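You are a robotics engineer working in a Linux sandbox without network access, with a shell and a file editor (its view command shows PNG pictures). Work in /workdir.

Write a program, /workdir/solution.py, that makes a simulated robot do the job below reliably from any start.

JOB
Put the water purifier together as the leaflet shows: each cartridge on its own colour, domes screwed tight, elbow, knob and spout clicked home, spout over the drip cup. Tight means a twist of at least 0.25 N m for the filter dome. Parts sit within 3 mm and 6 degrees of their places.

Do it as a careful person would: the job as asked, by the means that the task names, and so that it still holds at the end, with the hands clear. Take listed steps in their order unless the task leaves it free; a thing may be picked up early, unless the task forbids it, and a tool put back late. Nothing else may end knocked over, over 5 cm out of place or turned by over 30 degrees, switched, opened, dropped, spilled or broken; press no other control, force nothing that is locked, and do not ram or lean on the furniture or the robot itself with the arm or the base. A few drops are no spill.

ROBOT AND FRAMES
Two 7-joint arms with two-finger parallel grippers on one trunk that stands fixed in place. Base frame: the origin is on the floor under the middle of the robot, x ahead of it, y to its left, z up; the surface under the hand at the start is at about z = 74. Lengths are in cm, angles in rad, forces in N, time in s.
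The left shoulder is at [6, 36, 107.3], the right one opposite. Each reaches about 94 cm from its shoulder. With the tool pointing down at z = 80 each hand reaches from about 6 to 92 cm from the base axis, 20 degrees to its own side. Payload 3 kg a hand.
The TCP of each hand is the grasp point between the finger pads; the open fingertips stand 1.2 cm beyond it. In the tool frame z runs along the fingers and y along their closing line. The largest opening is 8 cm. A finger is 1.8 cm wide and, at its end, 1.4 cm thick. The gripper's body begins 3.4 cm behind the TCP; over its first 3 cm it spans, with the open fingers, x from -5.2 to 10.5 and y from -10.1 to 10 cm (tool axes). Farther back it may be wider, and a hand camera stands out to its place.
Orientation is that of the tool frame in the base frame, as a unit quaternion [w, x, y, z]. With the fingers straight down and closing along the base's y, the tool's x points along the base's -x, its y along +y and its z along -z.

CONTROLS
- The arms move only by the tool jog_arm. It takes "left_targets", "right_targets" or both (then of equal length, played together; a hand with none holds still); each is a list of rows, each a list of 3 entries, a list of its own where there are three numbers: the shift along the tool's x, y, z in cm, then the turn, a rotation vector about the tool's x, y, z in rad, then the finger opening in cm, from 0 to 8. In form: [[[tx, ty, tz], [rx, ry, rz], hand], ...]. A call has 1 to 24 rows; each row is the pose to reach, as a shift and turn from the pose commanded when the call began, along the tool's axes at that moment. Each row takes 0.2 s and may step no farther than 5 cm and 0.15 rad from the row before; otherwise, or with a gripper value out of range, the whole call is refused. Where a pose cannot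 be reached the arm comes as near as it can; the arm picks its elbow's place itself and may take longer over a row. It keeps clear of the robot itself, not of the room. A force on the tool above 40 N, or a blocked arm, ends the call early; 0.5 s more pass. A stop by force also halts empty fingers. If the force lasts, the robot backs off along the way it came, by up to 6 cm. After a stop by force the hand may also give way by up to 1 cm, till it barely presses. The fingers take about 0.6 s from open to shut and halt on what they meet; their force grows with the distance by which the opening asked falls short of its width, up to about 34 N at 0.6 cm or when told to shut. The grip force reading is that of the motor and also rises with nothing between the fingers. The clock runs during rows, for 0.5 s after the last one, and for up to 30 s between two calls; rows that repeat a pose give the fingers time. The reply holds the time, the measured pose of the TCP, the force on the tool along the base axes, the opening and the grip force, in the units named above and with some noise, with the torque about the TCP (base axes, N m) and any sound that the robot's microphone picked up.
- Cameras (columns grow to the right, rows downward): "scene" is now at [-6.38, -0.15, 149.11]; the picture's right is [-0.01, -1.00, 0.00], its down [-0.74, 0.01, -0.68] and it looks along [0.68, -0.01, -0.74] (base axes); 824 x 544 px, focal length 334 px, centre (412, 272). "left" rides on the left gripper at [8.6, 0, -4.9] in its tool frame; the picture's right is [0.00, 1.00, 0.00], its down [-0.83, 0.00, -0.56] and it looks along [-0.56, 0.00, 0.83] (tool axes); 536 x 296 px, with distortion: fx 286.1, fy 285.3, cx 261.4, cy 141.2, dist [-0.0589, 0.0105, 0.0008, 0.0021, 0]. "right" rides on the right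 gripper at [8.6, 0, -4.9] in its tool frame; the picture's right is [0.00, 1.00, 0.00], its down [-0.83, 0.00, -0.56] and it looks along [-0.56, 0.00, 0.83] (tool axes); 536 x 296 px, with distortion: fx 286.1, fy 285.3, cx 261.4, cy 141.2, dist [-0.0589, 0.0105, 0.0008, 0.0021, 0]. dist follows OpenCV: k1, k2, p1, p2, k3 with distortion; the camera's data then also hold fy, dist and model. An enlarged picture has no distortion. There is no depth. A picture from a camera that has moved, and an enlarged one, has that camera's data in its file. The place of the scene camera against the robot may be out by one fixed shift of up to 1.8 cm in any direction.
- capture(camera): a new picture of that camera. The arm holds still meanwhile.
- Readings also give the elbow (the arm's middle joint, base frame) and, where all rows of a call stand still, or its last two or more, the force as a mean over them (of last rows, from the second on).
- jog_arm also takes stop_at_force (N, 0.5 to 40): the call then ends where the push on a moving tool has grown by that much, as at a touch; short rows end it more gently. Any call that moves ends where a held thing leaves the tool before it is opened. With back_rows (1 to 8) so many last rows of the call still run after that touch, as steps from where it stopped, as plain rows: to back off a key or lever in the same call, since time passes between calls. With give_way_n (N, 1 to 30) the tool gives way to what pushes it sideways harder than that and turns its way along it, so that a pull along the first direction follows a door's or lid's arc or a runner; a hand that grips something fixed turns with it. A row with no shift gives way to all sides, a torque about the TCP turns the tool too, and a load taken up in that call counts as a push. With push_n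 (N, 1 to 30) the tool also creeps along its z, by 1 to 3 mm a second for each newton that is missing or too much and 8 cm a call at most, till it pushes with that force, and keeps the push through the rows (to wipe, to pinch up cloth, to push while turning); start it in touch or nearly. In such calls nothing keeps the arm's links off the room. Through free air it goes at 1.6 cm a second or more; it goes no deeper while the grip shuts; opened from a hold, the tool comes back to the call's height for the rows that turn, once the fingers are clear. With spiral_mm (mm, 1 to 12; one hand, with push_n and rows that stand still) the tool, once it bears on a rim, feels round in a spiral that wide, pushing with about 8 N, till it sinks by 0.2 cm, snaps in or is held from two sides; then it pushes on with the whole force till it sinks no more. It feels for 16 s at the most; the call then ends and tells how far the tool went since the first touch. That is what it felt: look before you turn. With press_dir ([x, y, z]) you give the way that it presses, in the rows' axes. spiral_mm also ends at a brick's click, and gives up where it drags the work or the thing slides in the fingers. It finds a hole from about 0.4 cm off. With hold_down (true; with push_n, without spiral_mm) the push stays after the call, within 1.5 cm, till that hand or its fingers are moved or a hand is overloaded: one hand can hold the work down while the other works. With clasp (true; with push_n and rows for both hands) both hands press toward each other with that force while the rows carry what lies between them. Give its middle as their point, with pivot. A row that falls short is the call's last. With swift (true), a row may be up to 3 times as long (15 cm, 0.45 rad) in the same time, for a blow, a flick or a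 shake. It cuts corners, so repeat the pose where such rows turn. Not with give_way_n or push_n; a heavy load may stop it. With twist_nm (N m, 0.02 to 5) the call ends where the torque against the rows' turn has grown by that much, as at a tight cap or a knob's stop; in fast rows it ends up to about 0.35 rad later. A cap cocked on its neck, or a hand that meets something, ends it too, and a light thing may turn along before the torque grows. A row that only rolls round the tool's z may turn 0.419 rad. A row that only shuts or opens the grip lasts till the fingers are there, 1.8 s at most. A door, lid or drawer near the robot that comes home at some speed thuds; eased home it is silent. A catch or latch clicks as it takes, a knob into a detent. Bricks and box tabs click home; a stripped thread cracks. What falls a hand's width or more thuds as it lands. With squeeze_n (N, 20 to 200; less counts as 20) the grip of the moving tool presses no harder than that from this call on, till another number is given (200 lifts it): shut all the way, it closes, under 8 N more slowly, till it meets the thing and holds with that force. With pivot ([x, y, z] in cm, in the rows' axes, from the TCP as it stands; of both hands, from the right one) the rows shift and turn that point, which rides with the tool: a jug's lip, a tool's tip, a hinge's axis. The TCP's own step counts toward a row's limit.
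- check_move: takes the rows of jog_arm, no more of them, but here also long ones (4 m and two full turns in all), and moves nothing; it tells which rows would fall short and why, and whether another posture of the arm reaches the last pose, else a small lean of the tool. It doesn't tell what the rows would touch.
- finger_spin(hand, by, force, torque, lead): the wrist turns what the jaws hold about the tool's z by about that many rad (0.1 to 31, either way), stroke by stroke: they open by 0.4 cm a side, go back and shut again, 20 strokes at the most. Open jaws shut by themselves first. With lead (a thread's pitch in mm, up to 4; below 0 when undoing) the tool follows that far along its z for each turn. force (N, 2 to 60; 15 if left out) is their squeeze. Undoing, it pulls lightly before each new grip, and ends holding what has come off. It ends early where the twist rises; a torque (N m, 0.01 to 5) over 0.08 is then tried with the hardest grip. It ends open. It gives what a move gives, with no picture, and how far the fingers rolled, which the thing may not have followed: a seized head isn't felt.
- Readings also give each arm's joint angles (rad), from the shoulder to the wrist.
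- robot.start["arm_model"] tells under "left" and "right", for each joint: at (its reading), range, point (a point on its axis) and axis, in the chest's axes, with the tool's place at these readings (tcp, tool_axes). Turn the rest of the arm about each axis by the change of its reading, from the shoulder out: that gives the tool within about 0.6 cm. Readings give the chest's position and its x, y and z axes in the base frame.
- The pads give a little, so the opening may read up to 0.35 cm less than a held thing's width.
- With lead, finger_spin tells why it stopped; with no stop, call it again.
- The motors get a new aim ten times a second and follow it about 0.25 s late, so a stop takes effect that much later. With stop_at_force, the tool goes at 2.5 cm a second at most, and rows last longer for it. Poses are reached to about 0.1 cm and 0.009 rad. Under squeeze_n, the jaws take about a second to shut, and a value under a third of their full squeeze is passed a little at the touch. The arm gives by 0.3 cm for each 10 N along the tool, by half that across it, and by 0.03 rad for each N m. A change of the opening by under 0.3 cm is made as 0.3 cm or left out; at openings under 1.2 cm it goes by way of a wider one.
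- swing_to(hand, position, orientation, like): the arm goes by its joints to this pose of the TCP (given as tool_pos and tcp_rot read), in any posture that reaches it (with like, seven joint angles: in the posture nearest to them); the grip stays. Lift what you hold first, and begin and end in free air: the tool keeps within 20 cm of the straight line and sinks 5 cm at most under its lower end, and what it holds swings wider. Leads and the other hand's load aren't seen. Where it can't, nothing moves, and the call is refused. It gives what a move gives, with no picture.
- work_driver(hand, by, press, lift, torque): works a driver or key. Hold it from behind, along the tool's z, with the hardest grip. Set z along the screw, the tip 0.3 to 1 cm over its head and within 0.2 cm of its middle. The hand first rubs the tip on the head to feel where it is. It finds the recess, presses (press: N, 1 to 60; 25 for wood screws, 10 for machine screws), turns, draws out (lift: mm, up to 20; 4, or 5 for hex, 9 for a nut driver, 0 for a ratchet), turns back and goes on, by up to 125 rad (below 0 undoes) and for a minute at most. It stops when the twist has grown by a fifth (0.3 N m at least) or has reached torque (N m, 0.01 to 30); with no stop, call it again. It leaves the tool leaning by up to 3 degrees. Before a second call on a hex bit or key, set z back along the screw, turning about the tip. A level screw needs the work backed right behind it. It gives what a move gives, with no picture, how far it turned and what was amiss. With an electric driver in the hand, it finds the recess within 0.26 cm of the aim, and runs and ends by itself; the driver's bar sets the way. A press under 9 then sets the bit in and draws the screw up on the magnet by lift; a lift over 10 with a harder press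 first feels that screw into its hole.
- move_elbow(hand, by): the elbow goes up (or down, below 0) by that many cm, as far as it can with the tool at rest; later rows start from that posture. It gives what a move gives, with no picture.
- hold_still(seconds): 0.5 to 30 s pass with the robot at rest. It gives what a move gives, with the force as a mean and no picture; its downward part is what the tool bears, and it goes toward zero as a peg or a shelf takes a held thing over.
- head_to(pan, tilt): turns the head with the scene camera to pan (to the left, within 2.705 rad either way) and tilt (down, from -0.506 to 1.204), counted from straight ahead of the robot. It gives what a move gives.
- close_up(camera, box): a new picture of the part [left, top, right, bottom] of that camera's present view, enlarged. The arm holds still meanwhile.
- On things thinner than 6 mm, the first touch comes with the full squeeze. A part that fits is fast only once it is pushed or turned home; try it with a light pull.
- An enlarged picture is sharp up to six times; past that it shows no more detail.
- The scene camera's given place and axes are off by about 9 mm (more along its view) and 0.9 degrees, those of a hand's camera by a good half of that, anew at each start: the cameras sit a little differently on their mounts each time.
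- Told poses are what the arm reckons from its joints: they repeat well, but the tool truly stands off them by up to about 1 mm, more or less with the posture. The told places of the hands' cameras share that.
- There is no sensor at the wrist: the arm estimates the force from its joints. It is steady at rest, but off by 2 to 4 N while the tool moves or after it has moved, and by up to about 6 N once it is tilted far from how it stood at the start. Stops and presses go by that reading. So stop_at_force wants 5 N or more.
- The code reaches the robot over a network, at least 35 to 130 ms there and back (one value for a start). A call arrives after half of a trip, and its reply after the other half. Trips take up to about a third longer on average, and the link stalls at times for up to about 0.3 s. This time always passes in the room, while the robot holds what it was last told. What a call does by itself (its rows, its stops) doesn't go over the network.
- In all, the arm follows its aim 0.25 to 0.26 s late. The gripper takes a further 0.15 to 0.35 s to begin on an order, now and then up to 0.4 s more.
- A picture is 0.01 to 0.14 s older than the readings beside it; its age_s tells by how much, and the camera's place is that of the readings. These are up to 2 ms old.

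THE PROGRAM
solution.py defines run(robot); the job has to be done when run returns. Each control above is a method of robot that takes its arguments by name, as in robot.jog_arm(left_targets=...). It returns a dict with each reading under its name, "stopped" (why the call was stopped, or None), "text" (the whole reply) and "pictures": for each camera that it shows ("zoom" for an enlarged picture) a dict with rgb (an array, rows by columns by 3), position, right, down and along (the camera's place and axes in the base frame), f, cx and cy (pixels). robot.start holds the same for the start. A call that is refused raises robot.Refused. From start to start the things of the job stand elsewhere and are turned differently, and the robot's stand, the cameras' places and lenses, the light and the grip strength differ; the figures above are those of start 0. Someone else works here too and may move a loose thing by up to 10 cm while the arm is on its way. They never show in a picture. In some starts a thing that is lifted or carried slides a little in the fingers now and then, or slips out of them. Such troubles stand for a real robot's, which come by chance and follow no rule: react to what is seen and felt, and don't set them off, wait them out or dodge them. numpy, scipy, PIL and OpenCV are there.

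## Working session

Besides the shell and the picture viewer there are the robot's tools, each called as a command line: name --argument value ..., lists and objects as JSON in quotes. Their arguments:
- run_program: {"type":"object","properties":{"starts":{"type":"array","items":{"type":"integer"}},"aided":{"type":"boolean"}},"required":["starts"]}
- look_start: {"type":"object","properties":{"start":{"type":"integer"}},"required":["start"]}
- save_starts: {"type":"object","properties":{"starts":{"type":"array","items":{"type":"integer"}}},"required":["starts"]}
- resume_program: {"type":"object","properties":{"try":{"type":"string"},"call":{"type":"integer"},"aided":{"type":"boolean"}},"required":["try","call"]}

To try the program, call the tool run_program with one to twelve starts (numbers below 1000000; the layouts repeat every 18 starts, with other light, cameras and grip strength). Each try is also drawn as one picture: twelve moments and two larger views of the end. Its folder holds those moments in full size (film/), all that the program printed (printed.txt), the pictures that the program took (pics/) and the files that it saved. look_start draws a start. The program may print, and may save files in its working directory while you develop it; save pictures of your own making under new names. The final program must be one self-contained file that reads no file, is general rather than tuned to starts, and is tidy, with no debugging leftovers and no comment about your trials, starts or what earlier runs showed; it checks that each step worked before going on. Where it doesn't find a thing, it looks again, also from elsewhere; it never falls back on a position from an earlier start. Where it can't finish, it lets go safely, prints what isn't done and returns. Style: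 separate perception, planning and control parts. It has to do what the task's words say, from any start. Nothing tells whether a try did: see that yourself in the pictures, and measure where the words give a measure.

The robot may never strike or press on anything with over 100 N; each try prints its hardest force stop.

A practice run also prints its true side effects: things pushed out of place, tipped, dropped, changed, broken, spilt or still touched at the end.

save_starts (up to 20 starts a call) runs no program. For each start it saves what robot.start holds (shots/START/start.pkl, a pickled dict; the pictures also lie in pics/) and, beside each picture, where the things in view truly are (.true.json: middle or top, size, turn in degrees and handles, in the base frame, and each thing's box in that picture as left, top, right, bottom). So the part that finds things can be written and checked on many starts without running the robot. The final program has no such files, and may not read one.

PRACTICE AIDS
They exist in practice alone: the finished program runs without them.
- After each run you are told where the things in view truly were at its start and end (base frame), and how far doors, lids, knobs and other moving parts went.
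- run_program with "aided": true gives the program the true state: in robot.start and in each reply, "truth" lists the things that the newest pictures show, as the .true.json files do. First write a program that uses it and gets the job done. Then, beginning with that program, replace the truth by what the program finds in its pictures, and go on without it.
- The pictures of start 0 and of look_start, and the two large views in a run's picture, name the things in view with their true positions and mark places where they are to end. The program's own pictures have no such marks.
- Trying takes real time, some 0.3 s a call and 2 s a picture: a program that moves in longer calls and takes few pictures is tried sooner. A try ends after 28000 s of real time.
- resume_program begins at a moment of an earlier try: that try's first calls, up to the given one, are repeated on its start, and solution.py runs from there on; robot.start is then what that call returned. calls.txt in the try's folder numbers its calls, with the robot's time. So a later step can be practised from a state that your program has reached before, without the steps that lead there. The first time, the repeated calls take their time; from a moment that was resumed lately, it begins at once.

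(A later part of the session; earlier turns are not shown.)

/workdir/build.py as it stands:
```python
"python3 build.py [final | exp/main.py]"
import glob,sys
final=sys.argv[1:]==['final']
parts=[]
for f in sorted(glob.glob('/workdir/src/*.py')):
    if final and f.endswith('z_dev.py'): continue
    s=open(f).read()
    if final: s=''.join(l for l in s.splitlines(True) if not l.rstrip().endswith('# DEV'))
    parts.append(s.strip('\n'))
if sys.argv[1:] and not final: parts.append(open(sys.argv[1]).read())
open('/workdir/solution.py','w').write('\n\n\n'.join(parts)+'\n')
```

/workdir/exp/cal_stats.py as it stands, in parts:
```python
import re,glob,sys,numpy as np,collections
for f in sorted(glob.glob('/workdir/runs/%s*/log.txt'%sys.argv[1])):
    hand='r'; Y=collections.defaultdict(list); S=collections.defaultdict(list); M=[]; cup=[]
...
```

View /workdir/pics/s.png

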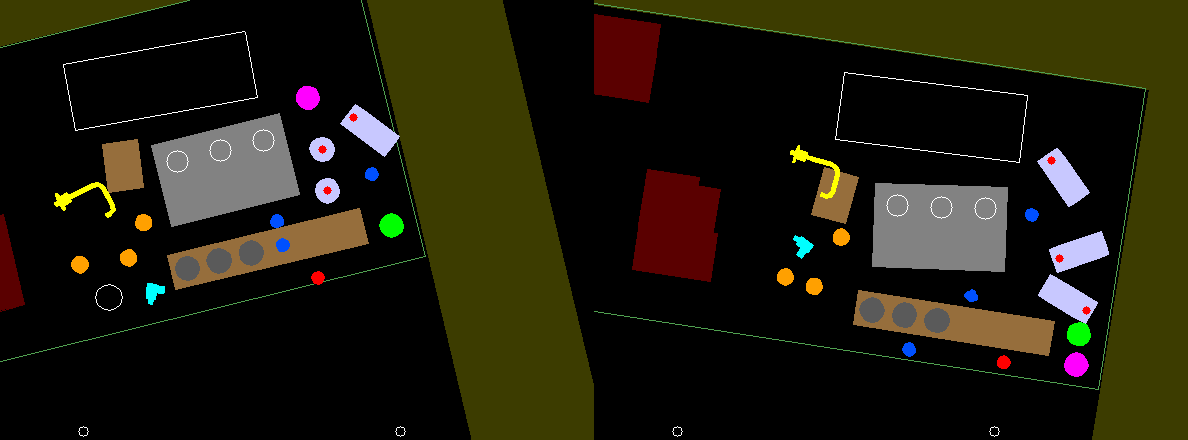

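```bash
cd /workdir; n=$(grep -n "elbow is not home" runs/050_start159/log.txt | head -1 | cut -d: -f1); sed -n "$((n-32)),$((n+40))p" runs/050_start159/log.txt | cut -c1-210
```

```text
3251     jog_a l 7  [35.48, -32.56, 95.62] F [3.6, 1.0, -5.8] w 5.29 M -0.16 
3255     jog_a l 8  [36.36, -32.77, 94.56] F [0.3, -0.6, -0.1] w 5.29 M 0.0 
3259     jog_a l 9  [30.64, -22.79, 94.59] F [1.6, 1.0, -3.3] w 5.29 M 0.04 
3260 inspect #304 hose elbow 0.66 sh1.00 sn0.93 e9998979 [36.16, -33.22, 76.8] tilt 0 
3261 PLAN hose elbow | hose elbow 2.4 left grip 19 lean 0 carry goal clock 1357.4
3265     jog_a l 11  [36.16, -33.26, 94.46] F [-0.6, -1.1, 0.1] w 5.29 M 0.08 
3266 glance #306 hose elbow 0.64 sh1.00 sn0.94 e9999978 [36.12, -33.16, 76.76] tilt 0 moved [-0.04, 0.06, -0.04, 0.16, -0.03, -0.55]
3269     jog_a l 11  [36.18, -33.15, 81.32] F [0.4, -0.1, 1.1] w 5.29 M 0.03 
3269 glance #307 hose elbow 0.56 sh0.96 sn0.91 e9889969 [36.14, -33.15, 76.8] tilt 1 moved [-0.03, 0.07, 0.01, 0.81, -0.32, -1.2]
3273     jog_a l 8 {'stop_at_force': 8.0} [36.12, -33.23, 78.31] F [1.5, 0.3, 0.2] w 5.29 M 0.08 
3276     jog_a l 2 {'squeeze_n': 200} [36.13, -33.23, 78.33] F [1.5, 0.3, 0.3] w 3.81 M 0.08 
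3279     jog_a l 3  [36.17, -33.22, 79.83] F [0.8, 0.1, -0.4] w 3.81 M 0.0 
3285     jog_a l 7  [36.14, -33.27, 96.99] F [-0.2, 0.2, -0.2] w 3.81 M -0.13 
3286 in hand #308 hose elbow 0.43 sh0.76 sn0.89 e9788959 [-0.03, 0.01, 1.49] tilt 180 moved [-0.03, 0.01, -0.06, -0.46, -0.13, 0.4]
3303     jog_a l 22  [48.77, -18.36, 97.01] F [-0.2, -0.4, 0.5] w 3.81 M 0.0 
3310     jog_a l 9  [53.72, -12.46, 97.01] F [-0.6, -0.8, 0.6] w 3.81 M 0.06 
3311 glance #310 purifier base 0.49 sh0.66 sn0.88 e6488789 [57.6, -25.34, 77.09] tilt 0 moved [-0.0, 0.0, -0.01, 0.05, -0.07, -0.12]
3320     jog_a l 11  [53.68, -12.4, 83.47] F [1.6, -0.1, 1.2] w 3.81 M 0.06 
3320 in hand #311 hose elbow 0.51 sh0.76 sn0.92 e9767978 [-0.06, -0.01, 1.51] tilt 179 moved [-0.03, -0.02, 0.02, 0.25, -0.73, -0.02]
3321 seat #312 purifier base 0.26 sh0.38 sn0.85 e9291869 [57.57, -25.35, 77.1] tilt 0 moved [-0.03, -0.01, -0.0, -0.0, -0.0, 0.0]
3324     jog_a l 1  [53.66, -12.42, 82.9] F [0.1, -0.1, 0.6] w 3.81 M 0.04 
3336     jog_a l 12 {'stop_at_force': 8.0} [53.71, -12.48, 80.87] F [1.4, -1.1, 5.1] w 3.81 M 0.02 
3336 left 0.11 [ 0.05 -0.04]
3359     jog_a l 13 {'stop_at_force': 26.0} [53.63, -12.47, 80.75] F [0.3, -0.2, 2.0] w 3.81 M -0.02 heard: snap stopped in row 12 (left hand): the force on the tool changed by as much as was asked; the command
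3359 home True left -0.01
3364     jog_a l 2  [53.65, -12.47, 80.75] F [0.6, -0.4, 1.2] w 5.21 M -0.01 
3365     jog_a l 3  [53.65, -12.41, 82.27] F [-0.9, -1.9, -0.4] w 5.21 M -0.02 
3367     jog_a l 5  [53.69, -12.43, 94.41] F [1.6, -1.8, -0.1] w 5.21 M 0.04 
3372     jog_a l 13  [53.7, -8.63, 94.58] F [-1.1, -1.9, 0.4] w 5.21 M 0.03 
3377     jog_a l 13  [52.31, -13.04, 94.39] F [0.7, -0.6, -0.4] w 5.21 M 0.08 
3379 seat #315 purifier base 0.20 sh0.15 sn0.78 e2400089 [57.22, -25.38, 77.1] tilt 0 moved [-0.35, -0.03, -0.0, 0.0, -0.0, 0.0]
3379 check #315 hose elbow 0.64 sh1.00 sn0.80 e8888888 [53.73, -12.49, 79.22] tilt 0 moved [0.39, 0.01, -0.03, -0.12, -0.11, 0.22]
3379 SETBACK the hose elbow is not home
3381     jog_a l 1  [52.33, -13.03, 94.41] F [0.7, -0.9, -0.1] w 5.21 M 0.09 
3382     jog_a l 1  [52.32, -13.02, 94.52] F [0.8, -0.8, -0.7] w 5.21 M 0.08 
3388     jog_a l 21  [36.16, 35.88, 158.3] F [4.2, 0.9, -7.2] w 5.21 M -0.02 
3389     jog_a r 1  [36.42, -36.08, 158.21] F [0.4, 0.0, 0.8] w 7.36 M 0.17 
3395 glance #316 purifier base 0.53 sh0.75 sn0.82 e7676889 [57.45, -25.33, 77.21] tilt 0 moved [0.23, 0.05, 0.11, -0.01, 0.1, -0.17]
3395 glance #316 board 0.80 sh1.00 sn0.91 e8998799 [36.94, -29.04, 74.88] tilt 0 moved [-0.01, 0.07, -0.02, -0.0, 0.05, -0.02]
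3395 glance #316 block 0.44 sh0.74 sn0.86 e8783679 [66.02, -0.03, 75.25] tilt 0 moved [0.16, 0.05, 0.15, -0.16, 0.04, -0.44]
3396 glance #316 white cartridge 0.13 sh0.00 sn0.00 e0000000 [62.81, -15.95, 82.85] tilt 0 moved [0.0, 0.0, 0.0, 0.0, 0.0, 0.0]
3396 glance #316 black cartridge 0.13 sh0.00 sn0.00 e0000000 [61.69, -25.89, 82.85] tilt 0 moved [0.0, 0.0, 0.0, 0.0, 0.0, 0.0]
3396 glance #316 orange cartridge 0.13 sh0.00 sn0.00 e0000000 [60.57, -35.83, 82.85] tilt 0 moved [0.0, 0.0, 0.0, 0.0, 0.0, 0.0]
3396 glance #316 filter dome 0.35 sh0.82 sn0.82 e5573593 [62.99, -15.9, 83.64] tilt 0 moved [0.17, 0.05, 0.14, -0.07, 0.04, -0.0]
3396 glance #316 sealing ring 0.11 sh0.45 sn0.89 e5004809 [62.91, -15.92, 77.15] tilt 2 moved [0.1, 0.03, 0.09, 1.44, 1.14, -0.02]
3396 glance #316 sealing ring 0.09 sh0.44 sn1.00 e8000804 [61.8, -25.86, 77.15] tilt 1 moved [0.1, 0.02, 0.09, -0.08, 0.91, 0.0]
3396 glance #316 sealing ring 0.17 sh0.45 sn0.73 e4008829 [60.47, -35.95, 77.03] tilt 3 moved [-0.1, -0.12, -0.02, -1.75, -1.88, -0.03]
3396 glance #316 stopper 0.13 sh0.00 sn0.00 e0000000 [61.69, -25.89, 87.41] tilt 0 moved [0.0, 0.0, 0.0, 0.0, 0.0, 0.0]
3396 glance #316 knob 0.16 sh1.00 sn0.43 e3402469 [52.43, -20.23, 78.12] tilt 3 moved [-0.03, 0.09, -0.05, -2.08, -2.2, -0.01]
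3402     jog_a r 17  [52.85, -19.69, 94.45] F [-0.7, -0.4, -0.5] w 7.36 M 0.11 
3405     jog_a r 6  [47.11, -10.61, 94.62] F [-0.7, -1.7, -1.8] w 7.36 M 0.0 
3406 seat #319 purifier base 0.36 sh0.31 sn0.92 e8699979 [57.6, -25.29, 77.1] tilt 0 moved [0.38, 0.09, -0.0, 0.0, -0.0, -0.07]
3407 check #319 knob 0.56 sh1.00 sn0.64 e8878869 [52.85, -20.26, 78.17] tilt 1 moved [0.01, -0.03, -0.01, 0.71, -0.42, 0.0]
3407 glance #319 drip cup 0.56 sh1.00 sn0.82 e5687699 [46.51, -50.09, 74.89] tilt 0 moved [-0.01, -0.09, 0.02, -0.08, 0.63, -0.0]
3407 glance #319 drip grid 0.48 sh0.86 sn0.71 e6645699 [36.1, -59.48, 75.12] tilt 0 moved [-0.05, -0.06, 0.02, -0.41, -0.2, -0.1]
3407 glance #319 spout 0.65 sh1.00 sn0.88 e8998787 [59.65, 0.98, 81.01] tilt 1 moved [-0.04, 0.07, -0.04, 0.32, -0.5, 1.75]
3407 glance #319 filter dome 0.39 sh0.82 sn0.84 e6474696 [62.04, -25.86, 83.48] tilt 0 moved [-0.03, -0.06, -0.02, -0.12, 0.12, -0.0]
3407 glance #319 hose elbow 0.35 sh0.96 sn0.74 e5453297 [53.77, -12.47, 79.22] tilt 1 moved [0.04, 0.02, -0.0, -0.15, -0.88, 0.45]
3407 glance #319 stopper 0.13 sh0.00 sn0.00 e0000000 [60.94, -35.74, 87.41] tilt 0 moved [0.0, 0.0, 0.0, 0.0, 0.0, 0.0]
3407 glance #319 stopper 0.13 sh0.00 sn0.00 e0000000 [63.2, -15.86, 87.41] tilt 0 moved [0.0, 0.0, 0.0, 0.0, 0.0, 0.0]
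3407 glance #319 filter dome 0.38 sh0.84 sn0.78 e5365587 [60.9, -35.8, 83.51] tilt 0 moved [-0.04, -0.06, 0.01, -0.19, 0.08, -0.0]
3410     jog_a r 3  [54.88, -12.37, 94.37] F [0.2, -0.9, -0.7] w 7.36 M 0.14 
3415     jog_a r 13  [56.16, -17.27, 94.41] F [0.7, -1.2, 0.5] w 7.36 M 0.07 
3416 inspect #321 hose elbow 0.66 sh1.00 sn0.89 e9988979 [53.74, -12.46, 79.24] tilt 0 
3419     jog_a r 5  [53.78, -11.66, 94.41] F [1.2, -1.5, 0.4] w 7.36 M 0.03 
3424     jog_a r 17  [54.97, -13.67, 94.45] F [2.2, 0.4, 0.6] w 7.36 M 0.16 
3425 inspect #323 hose elbow 0.63 sh1.00 sn0.88 e9989978 [53.7, -12.47, 79.21] tilt 1 
3426 PLAN hose elbow | hose elbow 2.0 right grip 19 lean 1 carry goal clock 1427.1
3428     jog_a r 4  [53.7, -12.48, 94.45] F [2.1, 0.6, 0.6] w 7.36 M 0.08 
3429 glance #325 hose elbow 0.64 sh1.00 sn0.88 e8888888 [53.73, -12.41, 79.24] tilt 1 moved [0.03, 0.06, 0.04, 0.07, -0.1, -0.43]
3432     jog_a r 9  [53.75, -12.47, 83.75] F [1.5, 0.2, 0.3] w 5.26 M 0.17 
3433 glance #326 hose elbow 0.53 sh0.96 sn0.98 e8779968 [53.74, -12.44, 79.22] tilt 0 moved [0.04, 0.03, 0.01, 0.1, -0.69, -0.07]
3436     jog_a r 8 {'stop_at_force': 8.0} [53.75, -12.48, 80.76] F [1.2, -0.2, -0.6] w 5.26 M 0.21 
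```

```bash
cd /workdir; grep -E "PLAN|SETBACK" runs/050_start160/log.txt | cut -c1-170 | tail -22; echo; grep -E "PLAN|SETBACK" runs/050_start158/log.txt | cut -c1-170 | grep -B1 -A3 SETBACK
```

```text
1269 PLAN orange cartridge | orange cartridge 1.0 right grip 0 lean 0 carry goal clock 594.0
1362 PLAN stopper | stopper 1.7 right grip 1 lean 20 carry goal clock 640.5
1485 PLAN stopper | stopper 2.3 right grip 0 lean 0 carry goal clock 696.4
1654 PLAN stopper | stopper 2.9 right grip 2 lean 20 carry goal clock 768.5
1755 PLAN filter dome | filter dome 6.9 right grip 6 lean 46 carry ([55.9, 23.4, 74.0], None) clock 811.6
1829 PLAN filter dome | filter dome 1.7 right grip 0 lean 0 carry goal clock 848.5
2221 PLAN filter dome | filter dome 7.8 right grip 7 lean 34 carry ([64.1, -42.2, 74.0], None) clock 979.2
2311 PLAN filter dome | filter dome 0.8 right grip 0 lean 0 carry goal clock 1022.5
2895 PLAN filter dome | filter dome 7.1 right grip 6 lean 47 carry ([64.1, -42.2, 74.0], None) clock 1174.8
2968 PLAN filter dome | filter dome 0.6 right grip 0 lean 0 carry goal clock 1210.2
3551 PLAN knob | knob 18.5 right grip 15 lean 27 carry ([54.6, 8.1, 75.5], None) clock 1364.1
3647 PLAN knob | knob 10.3 left grip 9 lean 28 carry ([80.1, 31.7, 74.0], None) clock 1419.9
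3707 PLAN knob | knob 1.7 left grip 2 lean 13 carry goal clock 1457.0
3815 PLAN hose elbow | hose elbow 23.0 left grip 86 lean 30 drag ([59.5, 4.8, 75.0], None) clock 1506.3
3842 SETBACK the hose elbow does not come along
3897 PLAN hose elbow | hose elbow 17.7 left grip 16 lean 5 carry ([57.9, 6.5, 75.0], None) clock 1561.0
3960 PLAN hose elbow | hose elbow 10.6 left grip 12 lean 53 carry ([49.5, -31.2, 75.8], 'board') clock 1602.5
4044 PLAN hose elbow | hose elbow 1.9 right grip 19 lean 1 carry goal clock 1653.3
4145 PLAN drip cup | drip cup 2.1 right grip 2 lean 12 carry goal clock 1698.2
4227 PLAN drip grid | drip grid 1.9 right grip 4 lean 25 carry goal clock 1746.8
4317 PLAN spout | spout 7.9 left grip 2 lean 43 carry ([67.8, 7.4, 76.2], 'block') clock 1799.8
4406 PLAN spout | spout 2.3 right grip 0 lean 0 carry goal clock 1860.5

 550 PLAN sealing ring | sealing ring 2.9 right grip 3 lean 0 carry goal clock 254.1
 575 SETBACK the right hand was stopped on its way: stopped in row 8 (right hand): the held thing left the tool; the commanded pose is now the measured one
 613 PLAN sealing ring | sealing ring 2.1 right grip 0 lean 8 carry goal clock 287.2
 690 PLAN white cartridge | white cartridge 0.9 right grip 0 lean 0 carry goal clock 321.7
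 770 PLAN black cartridge | black cartridge 0.9 right grip 0 lean 0 carry goal clock 360.1
--
1381 PLAN filter dome | filter dome 8.2 right grip 8 lean 33 carry ([57.5, 18.3, 74.0], None) clock 639.1
1400 SETBACK the filter dome has moved
1496 PLAN filter dome | filter dome 7.7 right grip 8 lean 31 carry ([57.5, 18.3, 74.0], None) clock 693.6
1601 PLAN filter dome | filter dome 1.1 right grip 0 lean 0 carry goal clock 742.6
2045 PLAN filter dome | filter dome 11.8 right grip 12 lean 1 carry ([72.9, -56.9, 76.8], None) clock 879.1
--
2679 PLAN filter dome | filter dome 11.5 right grip 12 lean 1 carry ([58.3, -51.9, 76.8], None) clock 1107.7
2714 SETBACK the right hand was stopped on its way: stopped in row 17 (right hand): the held thing left the tool; the commanded pose is now the measured one
2782 PLAN filter dome | filter dome 6.1 right grip 7 lean 31 carry ([52.6, -51.8, 74.0], None) clock 1161.0
2858 PLAN filter dome | filter dome 0.7 right grip 0 lean 0 carry goal clock 1199.9
3353 PLAN knob | knob 3.4 left grip 2 lean 13 carry goal clock 1334.2
```

```bash
cd /workdir; python3 build.py final; python3 exp/unused.py; wc solution.py; grep -n -E "DEV|say\(|log_|snapshot|truth|pickle|open\(" solution.py | head; python3 -c "import solution; print('ok')"; cp solution.py exp/old/final_c.py; cp -r src exp/old/src_ctx15; head -40 solution.py
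```

```text
3162 lines; 0 over 120; 0 over 130
  3161  19967 170926 solution.py
ok
"""Puts the water purifier together in the order of its leaflet.

Perception finds the parts by matching their shapes to the pictures, and keeps a model of the table.
Planning chooses from that model the next move, its grip and a clear way for the arm.
Control makes the move and checks its result; after a setback the robot looks round and plans afresh.
"""

import copy
import functools
import itertools
from collections import Counter, namedtuple
from contextlib import suppress

import cv2
import numpy as np
from scipy.spatial.transform import Rotation

# ======================================================================================
# Geometry helpers (lengths in cm, angles in rad, poses as 4 x 4 matrices)
# ======================================================================================

EX, EY, EZ = np.eye(3)
TABLE_Z = 74.0
HANDS = ("left", "right")


def norm(v):
    return np.sqrt(np.sum(np.square(v), axis=-1))


def unit(v):
    v = np.asarray(v, float)
    return v / np.maximum(norm(v), 1e-12)[..., None]


def turn(vectors):
    """Rotation matrices of rotation vectors."""
    vectors = np.array(vectors, float)
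    return Rotation.from_rotvec(vectors.reshape(-1, 3)).as_matrix().reshape(vectors.shape + (3,))
```

run_program --starts '[212,213,214,215,216,217]' --aided false

```text
start 212: the program ran to its end; ended at 1837 s after 1126 calls; force stops 0; side effects: none; picture: runs/051_start212/film.png
truly, at the start (base frame, cm): purifier base middle [60.2, -23.7, 77.1], turned -92.0 degrees; sealing ring middle [41.6, -8.2, 75.7], turned -99.0 degrees; sediment cartridge middle [46.9, 4.9, 78.2], turned -107.0 degrees; cartridge stopper middle [44.8, -30.8, 75.2], turned 77.0 degrees; sealing ring middle [40.4, -15.6, 75.7], turned -99.0 degrees; carbon cartridge middle [58.1, -1.2, 78.2], turned -8.0 degrees; cartridge stopper middle [32.5, -16.7, 75.3], turned -4.0 degrees; sealing ring middle [39.2, -23.0, 75.7], turned -99.0 degrees; mineral cartridge middle [49.1, 11.5, 78.2], turned 112.0 degrees; cartridge stopper middle [63.0, -44.4, 75.3], turned -166.0 degrees; drip cup middle [29.1, -54.6, 74.9], turned -14.0 degrees; drip grid middle [36.0, -55.2, 75.1], turned -99.0 degrees; filter dome middle [44.0, -52.8, 76.7], turned -31.0 degrees; filter dome middle [54.7, -55.3, 76.7], turned -161.0 degrees; filter dome middle [71.7, -51.7, 76.7], turned 125.0 degrees; hose elbow middle [56.0, 8.2, 75.0], turned -36.0 degrees
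truly, at the end (base frame, cm): purifier base middle [60.1, -23.7, 77.1], turned -92.0 degrees; sealing ring middle [65.0, -13.9, 77.0], turned -144.0 degrees; sediment cartridge middle [64.9, -13.9, 82.8], turned -114.0 degrees; cartridge stopper middle [64.2, -33.8, 87.4], turned 118.0 degrees; sealing ring middle [64.7, -23.9, 77.0], turned -169.0 degrees; carbon cartridge middle [64.7, -23.9, 82.8], turned -15.0 degrees; sealing ring middle [64.3, -33.9, 77.0], turned -164.0 degrees; mineral cartridge middle [64.2, -33.8, 82.8], turned 22.0 degrees; cartridge stopper middle [64.9, -13.9, 87.4], turned -164.0 degrees; drip cup middle [54.7, -27.5, 77.7], turned 15.0 degrees; drip grid middle [54.8, -27.6, 79.1], turned -1.0 degrees; filter dome middle [64.7, -23.8, 83.5], turned -80.0 degrees; filter dome middle [65.0, -13.8, 83.5], turned 125.0 degrees; filter dome middle [64.3, -33.8, 83.5], turned 23.0 degrees; hose elbow middle [55.3, -11.1, 79.3], turned -92.0 degrees; curved spout middle [54.6, -31.9, 83.2], turned -92.0 degrees
Setback: the filter dome is not where it was.
The purifier is put together.

start 213: the program ran to its end; ended at 1549 s after 1012 calls; force stops 0; side effects: none; picture: runs/051_start213/film.png
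truly, at the start (base frame, cm): purifier base middle [57.7, -25.3, 77.1], turned -97.0 degrees; sealing ring middle [38.2, -10.3, 75.7], turned -94.0 degrees; sediment cartridge middle [33.7, 0.0, 78.2], turned -7.0 degrees; cartridge stopper middle [28.3, -56.0, 75.3], turned 148.0 degrees; sealing ring middle [37.7, -17.7, 75.7], turned -94.0 degrees; carbon cartridge middle [42.8, 3.5, 78.2], turned 79.0 degrees; cartridge stopper middle [42.2, -42.6, 75.2], turned 45.0 degrees; sealing ring middle [37.2, -25.2, 75.7], turned -94.0 degrees; mineral cartridge middle [47.6, 11.7, 78.2], turned -60.0 degrees; cartridge stopper middle [61.2, -48.7, 75.3], turned 155.0 degrees; drip cup middle [46.9, -51.9, 74.9], turned -88.0 degrees; drip grid middle [36.1, -59.4, 75.1], turned -92.0 degrees; filter dome middle [53.6, -61.6, 76.7], turned 90.0 degrees; filter dome middle [52.3, -44.9, 80.2], turned -95.0 degrees; filter dome middle [70.6, -56.2, 76.7], turned -98.0 degrees; hose elbow middle [75.2, 5.1, 75.0], turned -146.0 degrees
truly, at the end (base frame, cm): purifier base middle [57.5, -25.3, 77.1], turned -97.0 degrees; sealing ring middle [63.3, -15.9, 77.0], turned -129.0 degrees; sediment cartridge middle [63.1, -15.9, 82.8], turned -30.0 degrees; sealing ring middle [62.1, -25.9, 77.0], turned -145.0 degrees; carbon cartridge middle [62.0, -25.8, 82.8], turned 78.0 degrees; sealing ring middle [60.9, -35.7, 77.0], turned -116.0 degrees; mineral cartridge middle [60.9, -35.8, 82.8], turned -156.0 degrees; drip cup middle [51.9, -28.7, 77.7], turned -84.0 degrees; drip grid middle [51.9, -28.8, 79.1], turned 158.0 degrees; filter dome middle [60.9, -35.7, 83.5], turned 49.0 degrees; filter dome middle [63.2, -15.9, 83.5], turned -76.0 degrees; filter dome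 middle [62.1, -25.8, 83.5], turned 15.0 degrees; hose elbow middle [53.7, -12.4, 79.3], turned -97.0 degrees; curved spout middle [51.4, -33.1, 83.2], turned -97.0 degrees; tap knob middle [52.8, -20.2, 78.2], turned 61.0 degrees
Setback: the filter dome is not where it was.
Setback: the right hand was stopped on its way: stopped in row 4 (right hand): the held thing left the tool; the commanded pose is now the measured one.
The purifier is put together.

start 214: the program ran to its end; ended at 1923 s after 1190 calls; force stops 0; side effects: none; picture: runs/051_start214/film.png
truly, at the start (base frame, cm): purifier base middle [65.0, -16.1, 77.1], turned -88.0 degrees; sealing ring middle [47.9, -3.7, 75.7], turned -87.0 degrees; sediment cartridge middle [47.3, 5.0, 78.2], turned -24.0 degrees; cartridge stopper middle [44.1, -31.0, 75.3], turned -57.0 degrees; sealing ring middle [48.4, -11.2, 75.7], turned -87.0 degrees; carbon cartridge middle [80.8, -13.3, 78.2], turned 76.0 degrees; cartridge stopper middle [62.1, -51.6, 75.3], turned 148.0 degrees; sealing ring middle [48.8, -18.7, 75.7], turned -87.0 degrees; mineral cartridge middle [46.0, 11.4, 78.2], turned -12.0 degrees; cartridge stopper middle [81.2, -25.9, 75.3], turned -152.0 degrees; drip cup middle [47.1, -51.0, 74.9], turned -128.0 degrees; drip grid middle [69.8, -51.9, 75.1], turned -160.0 degrees; filter dome middle [64.4, -37.3, 76.7], turned 89.0 degrees; filter dome middle [76.4, -39.9, 76.7], turned -11.0 degrees; filter dome middle [89.8, -42.1, 76.7], turned -119.0 degrees; hose elbow middle [63.3, 1.4, 75.0], turned 27.0 degrees
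truly, at the end (base frame, cm): purifier base middle [65.1, -16.2, 77.1], turned -88.0 degrees; sediment cartridge middle [69.3, -6.1, 82.8], turned -67.0 degrees; carbon cartridge middle [69.6, -16.1, 82.8], turned 130.0 degrees; mineral cartridge middle [69.9, -26.0, 82.8], turned -83.0 degrees; cartridge stopper middle [69.7, -16.1, 87.5], turned -136.0 degrees; drip cup middle [59.9, -20.4, 77.7], turned -25.0 degrees; drip grid middle [59.9, -20.3, 79.1], turned -73.0 degrees; filter dome middle [69.4, -6.0, 83.5], turned 79.0 degrees; filter dome middle [69.7, -16.0, 83.5], turned 37.0 degrees; filter dome middle [70.0, -26.0, 83.5], turned 120.0 degrees; hose elbow middle [59.6, -4.0, 79.3], turned -89.0 degrees; curved spout middle [60.1, -24.8, 83.2], turned -87.0 degrees; tap knob middle [59.8, -11.8, 78.2], turned -169.0 degrees
Setback: a swing was stopped: stopped (right hand): the held thing left the tool; the commanded pose is now the measured one.
Setback: the left hand did not get where it should (stopped in row 11 (left hand): the held thing left the tool; the commanded pose is now the measured one).
Setback: the black cartridge slipped out of the fingers.
Setback: the filter dome has moved.
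Setback: no clear way through the air.
The purifier is put together.

start 215: the program ran to its end; ended at 1785 s after 1097 calls; force stops 0; side effects: none; picture: runs/051_start215/film.png
truly, at the start (base frame, cm): purifier base middle [68.5, -20.9, 77.1], turned -93.0 degrees; sealing ring middle [50.9, -8.0, 75.7], turned -92.0 degrees; sediment cartridge middle [52.9, 2.3, 78.2], turned -173.0 degrees; cartridge stopper middle [43.3, -33.2, 75.3], turned 175.0 degrees; sealing ring middle [50.6, -15.5, 75.7], turned -92.0 degrees; carbon cartridge middle [86.3, 10.3, 78.2], turned -29.0 degrees; cartridge stopper middle [44.3, -8.2, 75.3], turned 26.0 degrees; sealing ring middle [50.3, -23.0, 75.7], turned -92.0 degrees; mineral cartridge middle [45.1, 2.9, 78.2], turned -42.0 degrees; cartridge stopper middle [40.7, -38.3, 75.3], turned 122.0 degrees; drip cup middle [59.9, -42.6, 74.9], turned 138.0 degrees; drip grid middle [45.5, -55.6, 75.1], turned 149.0 degrees; filter dome middle [77.8, -55.6, 76.7], turned -38.0 degrees; filter dome middle [71.8, -43.6, 76.7], turned 87.0 degrees; filter dome middle [68.8, -53.6, 76.7], turned -54.0 degrees; hose elbow middle [52.7, 9.7, 75.0], turned 103.0 degrees
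truly, at the end (base frame, cm): purifier base middle [68.3, -20.9, 77.1], turned -94.0 degrees; sediment cartridge middle [73.4, -11.2, 82.8], turned -172.0 degrees; carbon cartridge middle [72.8, -21.1, 82.8], turned -105.0 degrees; mineral cartridge middle [72.2, -31.1, 82.8], turned -104.0 degrees; drip cup middle [62.8, -24.6, 77.7], turned 177.0 degrees; drip grid middle [62.9, -24.6, 79.1], turned -109.0 degrees; filter dome middle [72.3, -31.1, 83.5], turned 66.0 degrees; filter dome middle [73.5, -11.2, 83.5], turned 14.0 degrees; filter dome middle [72.9, -21.2, 83.5], turned -152.0 degrees; hose elbow middle [63.9, -8.2, 79.3], turned -94.0 degrees; curved spout middle [62.6, -29.0, 83.2], turned -95.0 degrees; tap knob middle [63.4, -16.1, 78.2], turned -134.0 degrees
Setback: the filter dome has moved.
The purifier is put together.

start 216: the program ran to its end; ended at 1637 s after 1064 calls; force stops 0; side effects: none; picture: runs/051_start216/film.png
truly, at the start (base frame, cm): purifier base middle [73.1, -6.0, 77.1], turned -80.0 degrees; sealing ring middle [49.5, -4.1, 75.7], turned -77.0 degrees; sediment cartridge middle [46.7, 11.9, 78.2], turned -172.0 degrees; cartridge stopper middle [60.4, -24.0, 75.2], turned 4.0 degrees; sealing ring middle [51.1, -11.4, 75.7], turned -77.0 degrees; carbon cartridge middle [72.1, 24.7, 78.2], turned 114.0 degrees; cartridge stopper middle [55.1, -41.7, 75.9], turned -144.0 degrees; sealing ring middle [52.8, -18.7, 75.7], turned -77.0 degrees; mineral cartridge middle [52.5, 19.2, 78.2], turned 111.0 degrees; cartridge stopper middle [76.6, -33.1, 75.3], turned 139.0 degrees; drip cup middle [82.1, -41.1, 74.9], turned -83.0 degrees; drip grid middle [69.6, -38.9, 75.1], turned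 124.0 degrees; filter dome middle [65.7, -29.5, 80.2], turned -81.0 degrees; filter dome middle [74.9, -26.2, 80.2], turned -86.0 degrees; filter dome middle [92.5, -29.8, 76.7], turned -101.0 degrees; hose elbow middle [63.4, 11.4, 75.0], turned 76.0 degrees
truly, at the end (base frame, cm): purifier base middle [72.5, -6.2, 77.1], turned -81.0 degrees; sediment cartridge middle [75.5, 4.3, 82.8], turned 142.0 degrees; carbon cartridge middle [76.9, -5.6, 82.8], turned 120.0 degrees; mineral cartridge middle [78.4, -15.4, 82.8], turned 85.0 degrees; drip cup middle [68.0, -11.1, 77.7], turned 12.0 degrees; drip grid middle [68.0, -11.0, 79.1], turned -156.0 degrees; filter dome middle [77.0, -5.5, 83.5], turned 84.0 degrees; filter dome middle [75.5, 4.3, 83.5], turned 27.0 degrees; filter dome middle [78.5, -15.4, 83.5], turned 123.0 degrees; hose elbow middle [65.5, 5.2, 79.3], turned -82.0 degrees; curved spout middle [68.5, -15.4, 83.2], turned -79.0 degrees; tap knob middle [66.6, -2.6, 78.2], turned 62.0 degrees
The purifier is put together.

start 217: the program ran to its end; ended at 1718 s after 1079 calls; force stops 0; side effects: none; picture: runs/051_start217/film.png
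truly, at the start (base frame, cm): purifier base middle [52.2, -32.4, 77.1], turned -102.0 degrees; sealing ring middle [34.6, -16.5, 75.7], turned -102.0 degrees; sediment cartridge middle [38.4, 1.9, 78.2], turned -177.0 degrees; cartridge stopper middle [23.4, -31.2, 75.3], turned 167.0 degrees; sealing ring middle [33.0, -23.9, 75.7], turned -102.0 degrees; carbon cartridge middle [32.4, -7.2, 78.2], turned 146.0 degrees; cartridge stopper middle [38.5, -30.9, 75.3], turned 67.0 degrees; sealing ring middle [31.4, -31.2, 75.7], turned -102.0 degrees; mineral cartridge middle [41.3, -9.6, 78.2], turned -113.0 degrees; drip cup middle [37.4, -65.7, 74.9], turned -29.0 degrees; filter dome middle [48.8, -68.4, 76.7], turned -121.0 degrees; filter dome middle [39.6, -56.6, 76.7], turned -170.0 degrees; filter dome middle [57.4, -60.1, 76.7], turned -95.0 degrees; hose elbow middle [59.9, 3.1, 75.0], turned 61.0 degrees; curved spout middle [71.6, -2.4, 75.3], turned 173.0 degrees; tap knob middle [22.3, -37.2, 75.0], turned 178.0 degrees
truly, at the end (base frame, cm): purifier base middle [52.2, -32.4, 77.1], turned -101.0 degrees; sealing ring middle [56.7, -33.3, 77.0], turned -130.0 degrees; sediment cartridge middle [58.5, -23.5, 82.8], turned 134.0 degrees; sealing ring middle [58.7, -23.4, 77.0], turned -96.0 degrees; carbon cartridge middle [56.6, -33.2, 82.8], turned 103.0 degrees; cartridge stopper middle [58.6, -23.5, 87.4], turned 112.0 degrees; mineral cartridge middle [54.6, -43.2, 82.8], turned -166.0 degrees; drip cup middle [46.4, -35.3, 77.7], turned 77.0 degrees; drip grid middle [46.3, -35.3, 79.1], turned 19.0 degrees; filter dome middle [54.7, -43.1, 83.5], turned -140.0 degrees; filter dome middle [58.6, -23.5, 83.5], turned 174.0 degrees; filter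 dome middle [56.7, -33.3, 83.5], turned -123.0 degrees; hose elbow middle [49.5, -19.2, 79.3], turned -102.0 degrees; curved spout middle [45.3, -39.7, 83.2], turned -100.0 degrees; tap knob middle [47.9, -27.0, 78.2], turned -27.0 degrees
Setback: the fingers met something on their way to the stopper.
Setback: the left hand did not get where it should (None).
The purifier is put together.
```

```bash
cd /workdir; cmp solution.py exp/old/final_c.py && echo same
grep -n -E "^(NECKS|CUP_RIM|KNOB_STEM|ELBOW_SOCKET|SPOUT_SOCKET|DECK)" src/*.py; ls runs/051_start212 runs/051_start212/film; ls runs/051_start212/pics | tail -8; cat exp/fin.py | head -30
python3 - <<'EOF'
import numpy as np
R={212:((60.1,-23.7,-92),dict(d0=(65.0,-13.8),d1=(64.7,-23.8),d2=(64.3,-33.8),cup=(54.7,-27.5),grid=(54.8,-27.6),elb=(55.3,-11.1),sp=(54.6,-31.9))),
213:((57.5,-25.3,-97),dict(d0=(63.2,-15.9),d1=(62.1,-25.8),d2=(60.9,-35.7),cup=(51.9,-28.7),grid=(51.9,-28.8),elb=(53.7,-12.4),sp=(51.4,-33.1),kn=(52.8,-20.2))),
214:((65.1,-16.2,-88),dict(d0=(69.4,-6.0),d1=(69.7,-16.0),d2=(70.0,-26.0),cup=(59.9,-20.4),grid=(59.9,-20.3),elb=(59.6,-4.0),sp=(60.1,-24.8),kn=(59.8,-11.8))),
215:((68.3,-20.9,-94),dict(d0=(73.5,-11.2),d1=(72.9,-21.2),d2=(72.3,-31.1),cup=(62.8,-24.6),grid=(62.9,-24.6),elb=(63.9,-8.2),sp=(62.6,-29.0),kn=(63.4,-16.1))),
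216:((72.5,-6.2,-81),dict(d0=(75.5,4.3),d1=(77.0,-5.5),d2=(78.5,-15.4),cup=(68.0,-11.1),grid=(68.0,-11.0),elb=(65.5,5.2),sp=(68.5,-15.4),kn=(66.6,-2.6))),
217:((52.2,-32.4,-101),dict(d0=(58.6,-23.5),d1=(56.7,-33.3),d2=(54.7,-43.1),cup=(46.4,-35.3),grid=(46.3,-35.3),elb=(49.5,-19.2),sp=(45.3,-39.7),kn=(47.9,-27.0)))}
for k,(b,p) in R.items():
    d=np.subtract(p['d2'],p['d0']); a=np.arctan2(d[1],d[0]); M=np.array([[np.cos(a),np.sin(a)],[-np.sin(a),np.cos(a)]])
    print(k,'%.1f'%np.degrees(a),{n:(M@(np.array(v)-b[:2])).round(2).tolist() for n,v in p.items()})
EOF
```

```text
same
src/c_parts.py:6:DECK = 2.8
src/c_parts.py:7:NECKS = [pose((x, 4.5, 4.6)) for x in (-10, 0, 10)]
src/c_parts.py:8:ELBOW_SOCKET, SPOUT_SOCKET = pose((-11.5, -5.3, 4.2)), pose((11.5, -5.3, 4.2))
src/c_parts.py:9:KNOB_STEM, CUP_RIM = pose((-4.5, -5.3, 3.2)), pose((4.0, -5.3, DECK))
src/d_view.py:6:DECK_TONE = (0.72, -0.58, 0.13)
runs/051_start212:
calls.txt
film
film.png
pics
printed.txt
solution.py

runs/051_start212/film:
00_0s.png
01_26s.png
02_74s.png
03_181s.png
04_281s.png
05_431s.png
06_713s.png
07_853s.png
08_1051s.png
09_1301s.png
10_1607s.png
11_1837s.png
986_zoom.json
986_zoom.png
991_zoom.json
991_zoom.png
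992_zoom.json
992_zoom.png
995_zoom.json
995_zoom.png
"views of a final-build run by call number"
from p1 import *
import json
def fview(run,call,cams,hand='right',width=1.15):
    d='/workdir/runs/'+run; F=sorted(glob.glob(d+'/pics/*.png'),key=lambda f:int(os.path.basename(f).split('_')[0]))[3:]
    C=[int(l.split()[0]) for l in open(d+'/calls.txt') if l.split()[3] in('close_up','capture')]; f=F[C.index(call)]
    p=json.load(open(f[:-3]+'json')); p['rgb']=cv2.imread(f)[...,::-1].copy(); cam=Camera(); cam.mount_error,cam.table_tone=cams[hand]
    tool=View(p,cam).told@inverse(CAMERA_MOUNT)
    return View(p,cam,finger_solids(tool,width)),tool
212 -92.0 {'d0': [-10.07, 4.55], 'd1': [-0.06, 4.6], 'd2': [9.95, 4.55], 'cup': [3.99, -5.26], 'grid': [4.08, -5.16], 'elb': [-12.42, -5.24], 'sp': [8.39, -5.21]}
213 -96.6 {'d0': [-9.99, 4.58], 'd1': [-0.03, 4.63], 'd2': [9.94, 4.58], 'cup': [4.02, -5.17], 'grid': [4.12, -5.16], 'elb': [-12.38, -5.26], 'sp': [8.45, -5.16], 'kn': [-4.52, -5.26]}
214 -88.3 {'d0': [-10.07, 4.6], 'd1': [-0.06, 4.6], 'd2': [9.94, 4.6], 'cup': [4.04, -5.32], 'grid': [3.94, -5.32], 'elb': [-12.36, -5.13], 'sp': [8.45, -5.26], 'kn': [-4.56, -5.17]}
215 -93.5 {'d0': [-10.0, 4.61], 'd1': [0.02, 4.61], 'd2': [9.94, 4.61], 'cup': [4.02, -5.27], 'grid': [4.02, -5.17], 'elb': [-12.41, -5.16], 'sp': [8.43, -5.2], 'kn': [-4.5, -5.18]}
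216 -81.3 {'d0': [-9.93, 4.55], 'd1': [-0.01, 4.55], 'd2': [10.0, 4.55], 'cup': [4.17, -5.19], 'grid': [4.07, -5.17], 'elb': [-12.32, -5.2], 'sp': [8.49, -5.34], 'kn': [-4.45, -5.29]}
217 -101.3 {'d0': [-9.98, 4.54], 'd1': [0.0, 4.59], 'd2': [10.01, 4.54], 'cup': [3.98, -5.12], 'grid': [4.0, -5.22], 'elb': [-12.42, -5.22], 'sp': [8.51, -5.34], 'kn': [-4.46, -5.27]}
```

View /workdir/runs/051_start214/film.png

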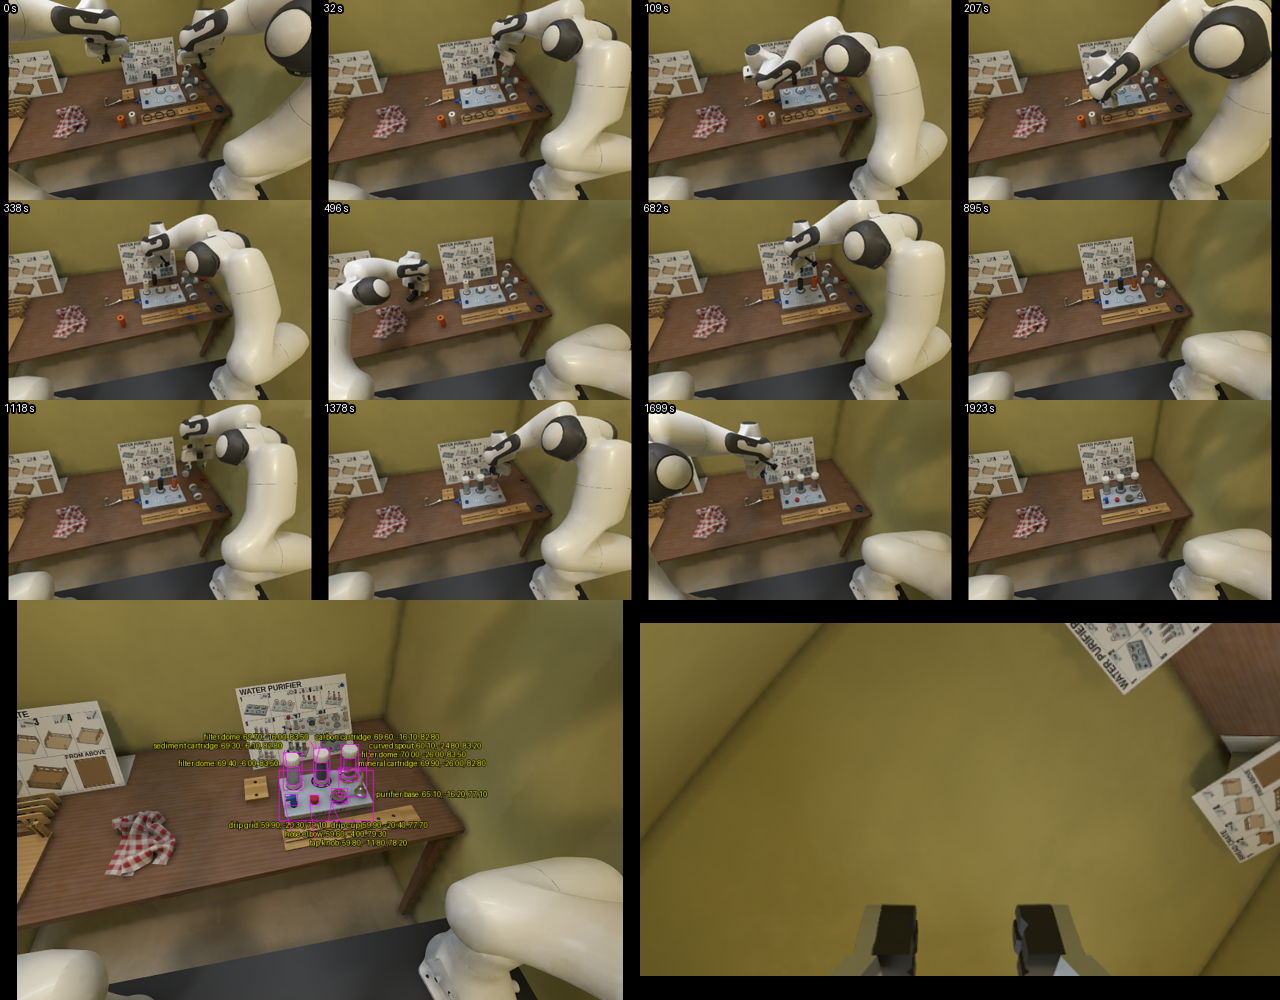

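```bash
cd /workdir; cat > exp/ends.py <<'EOF'
"last film frame (cropped) and last hand-camera zoom of each try of a run"
import sys,glob,os,cv2,json,numpy as np
rows=[]
for d in sorted(glob.glob('/workdir/runs/%s*'%sys.argv[1])):
    f=cv2.imread(sorted(glob.glob(d+'/film/*.png'))[-1]); h,w=f.shape[:2]
    a=cv2.resize(f[int(h*.2):int(h*.8),int(w*.3):int(w*.9)],(560,370),interpolation=cv2.INTER_CUBIC)
    cv2.putText(a,d[-3:],(5,25),0,.9,(255,255,255),2); rows.append(a)
while len(rows)%3: rows.append(0*rows[0])
cv2.imwrite('/workdir/pics/ends.png',np.vstack([np.hstack(rows[i:i+3]) for i in range(0,len(rows),3)]))
EOF
python3 exp/ends.py 051; tail -25 runs/051_start212/calls.txt | cut -c1-160; ls runs/051_start212/pics/*.png | sed 's/.*\///' | sort -n | tail -8
```

```text
1102 1814.4 s jog_arm
1103 1817.4 s jog_arm
1104 1820.8 s jog_arm
1105 1822.4 s jog_arm
1106 1823.6 s jog_arm
1107 1824.8 s jog_arm
1108 1826.0 s jog_arm
1109 1826.1 s close_up
1110 1828.1 s jog_arm
1111 1828.3 s close_up
1112 1828.4 s close_up
1113 1829.6 s jog_arm
1114 1830.4 s jog_arm
1115 1834.4 s jog_arm
1116 1834.5 s capture
1117 1834.7 s close_up
1118 1834.8 s close_up
1119 1834.9 s close_up
1120 1835.1 s close_up
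1121 1835.2 s close_up
1122 1835.3 s close_up
1123 1835.5 s close_up
1124 1835.6 s close_up
1125 1835.7 s close_up
1126 1837.2 s jog_arm
1180_zoom.png
1181_zoom.png
1182_zoom.png
1183_zoom.png
1184_zoom.png
1185_zoom.png
1186_zoom.png
1187_zoom.png
```

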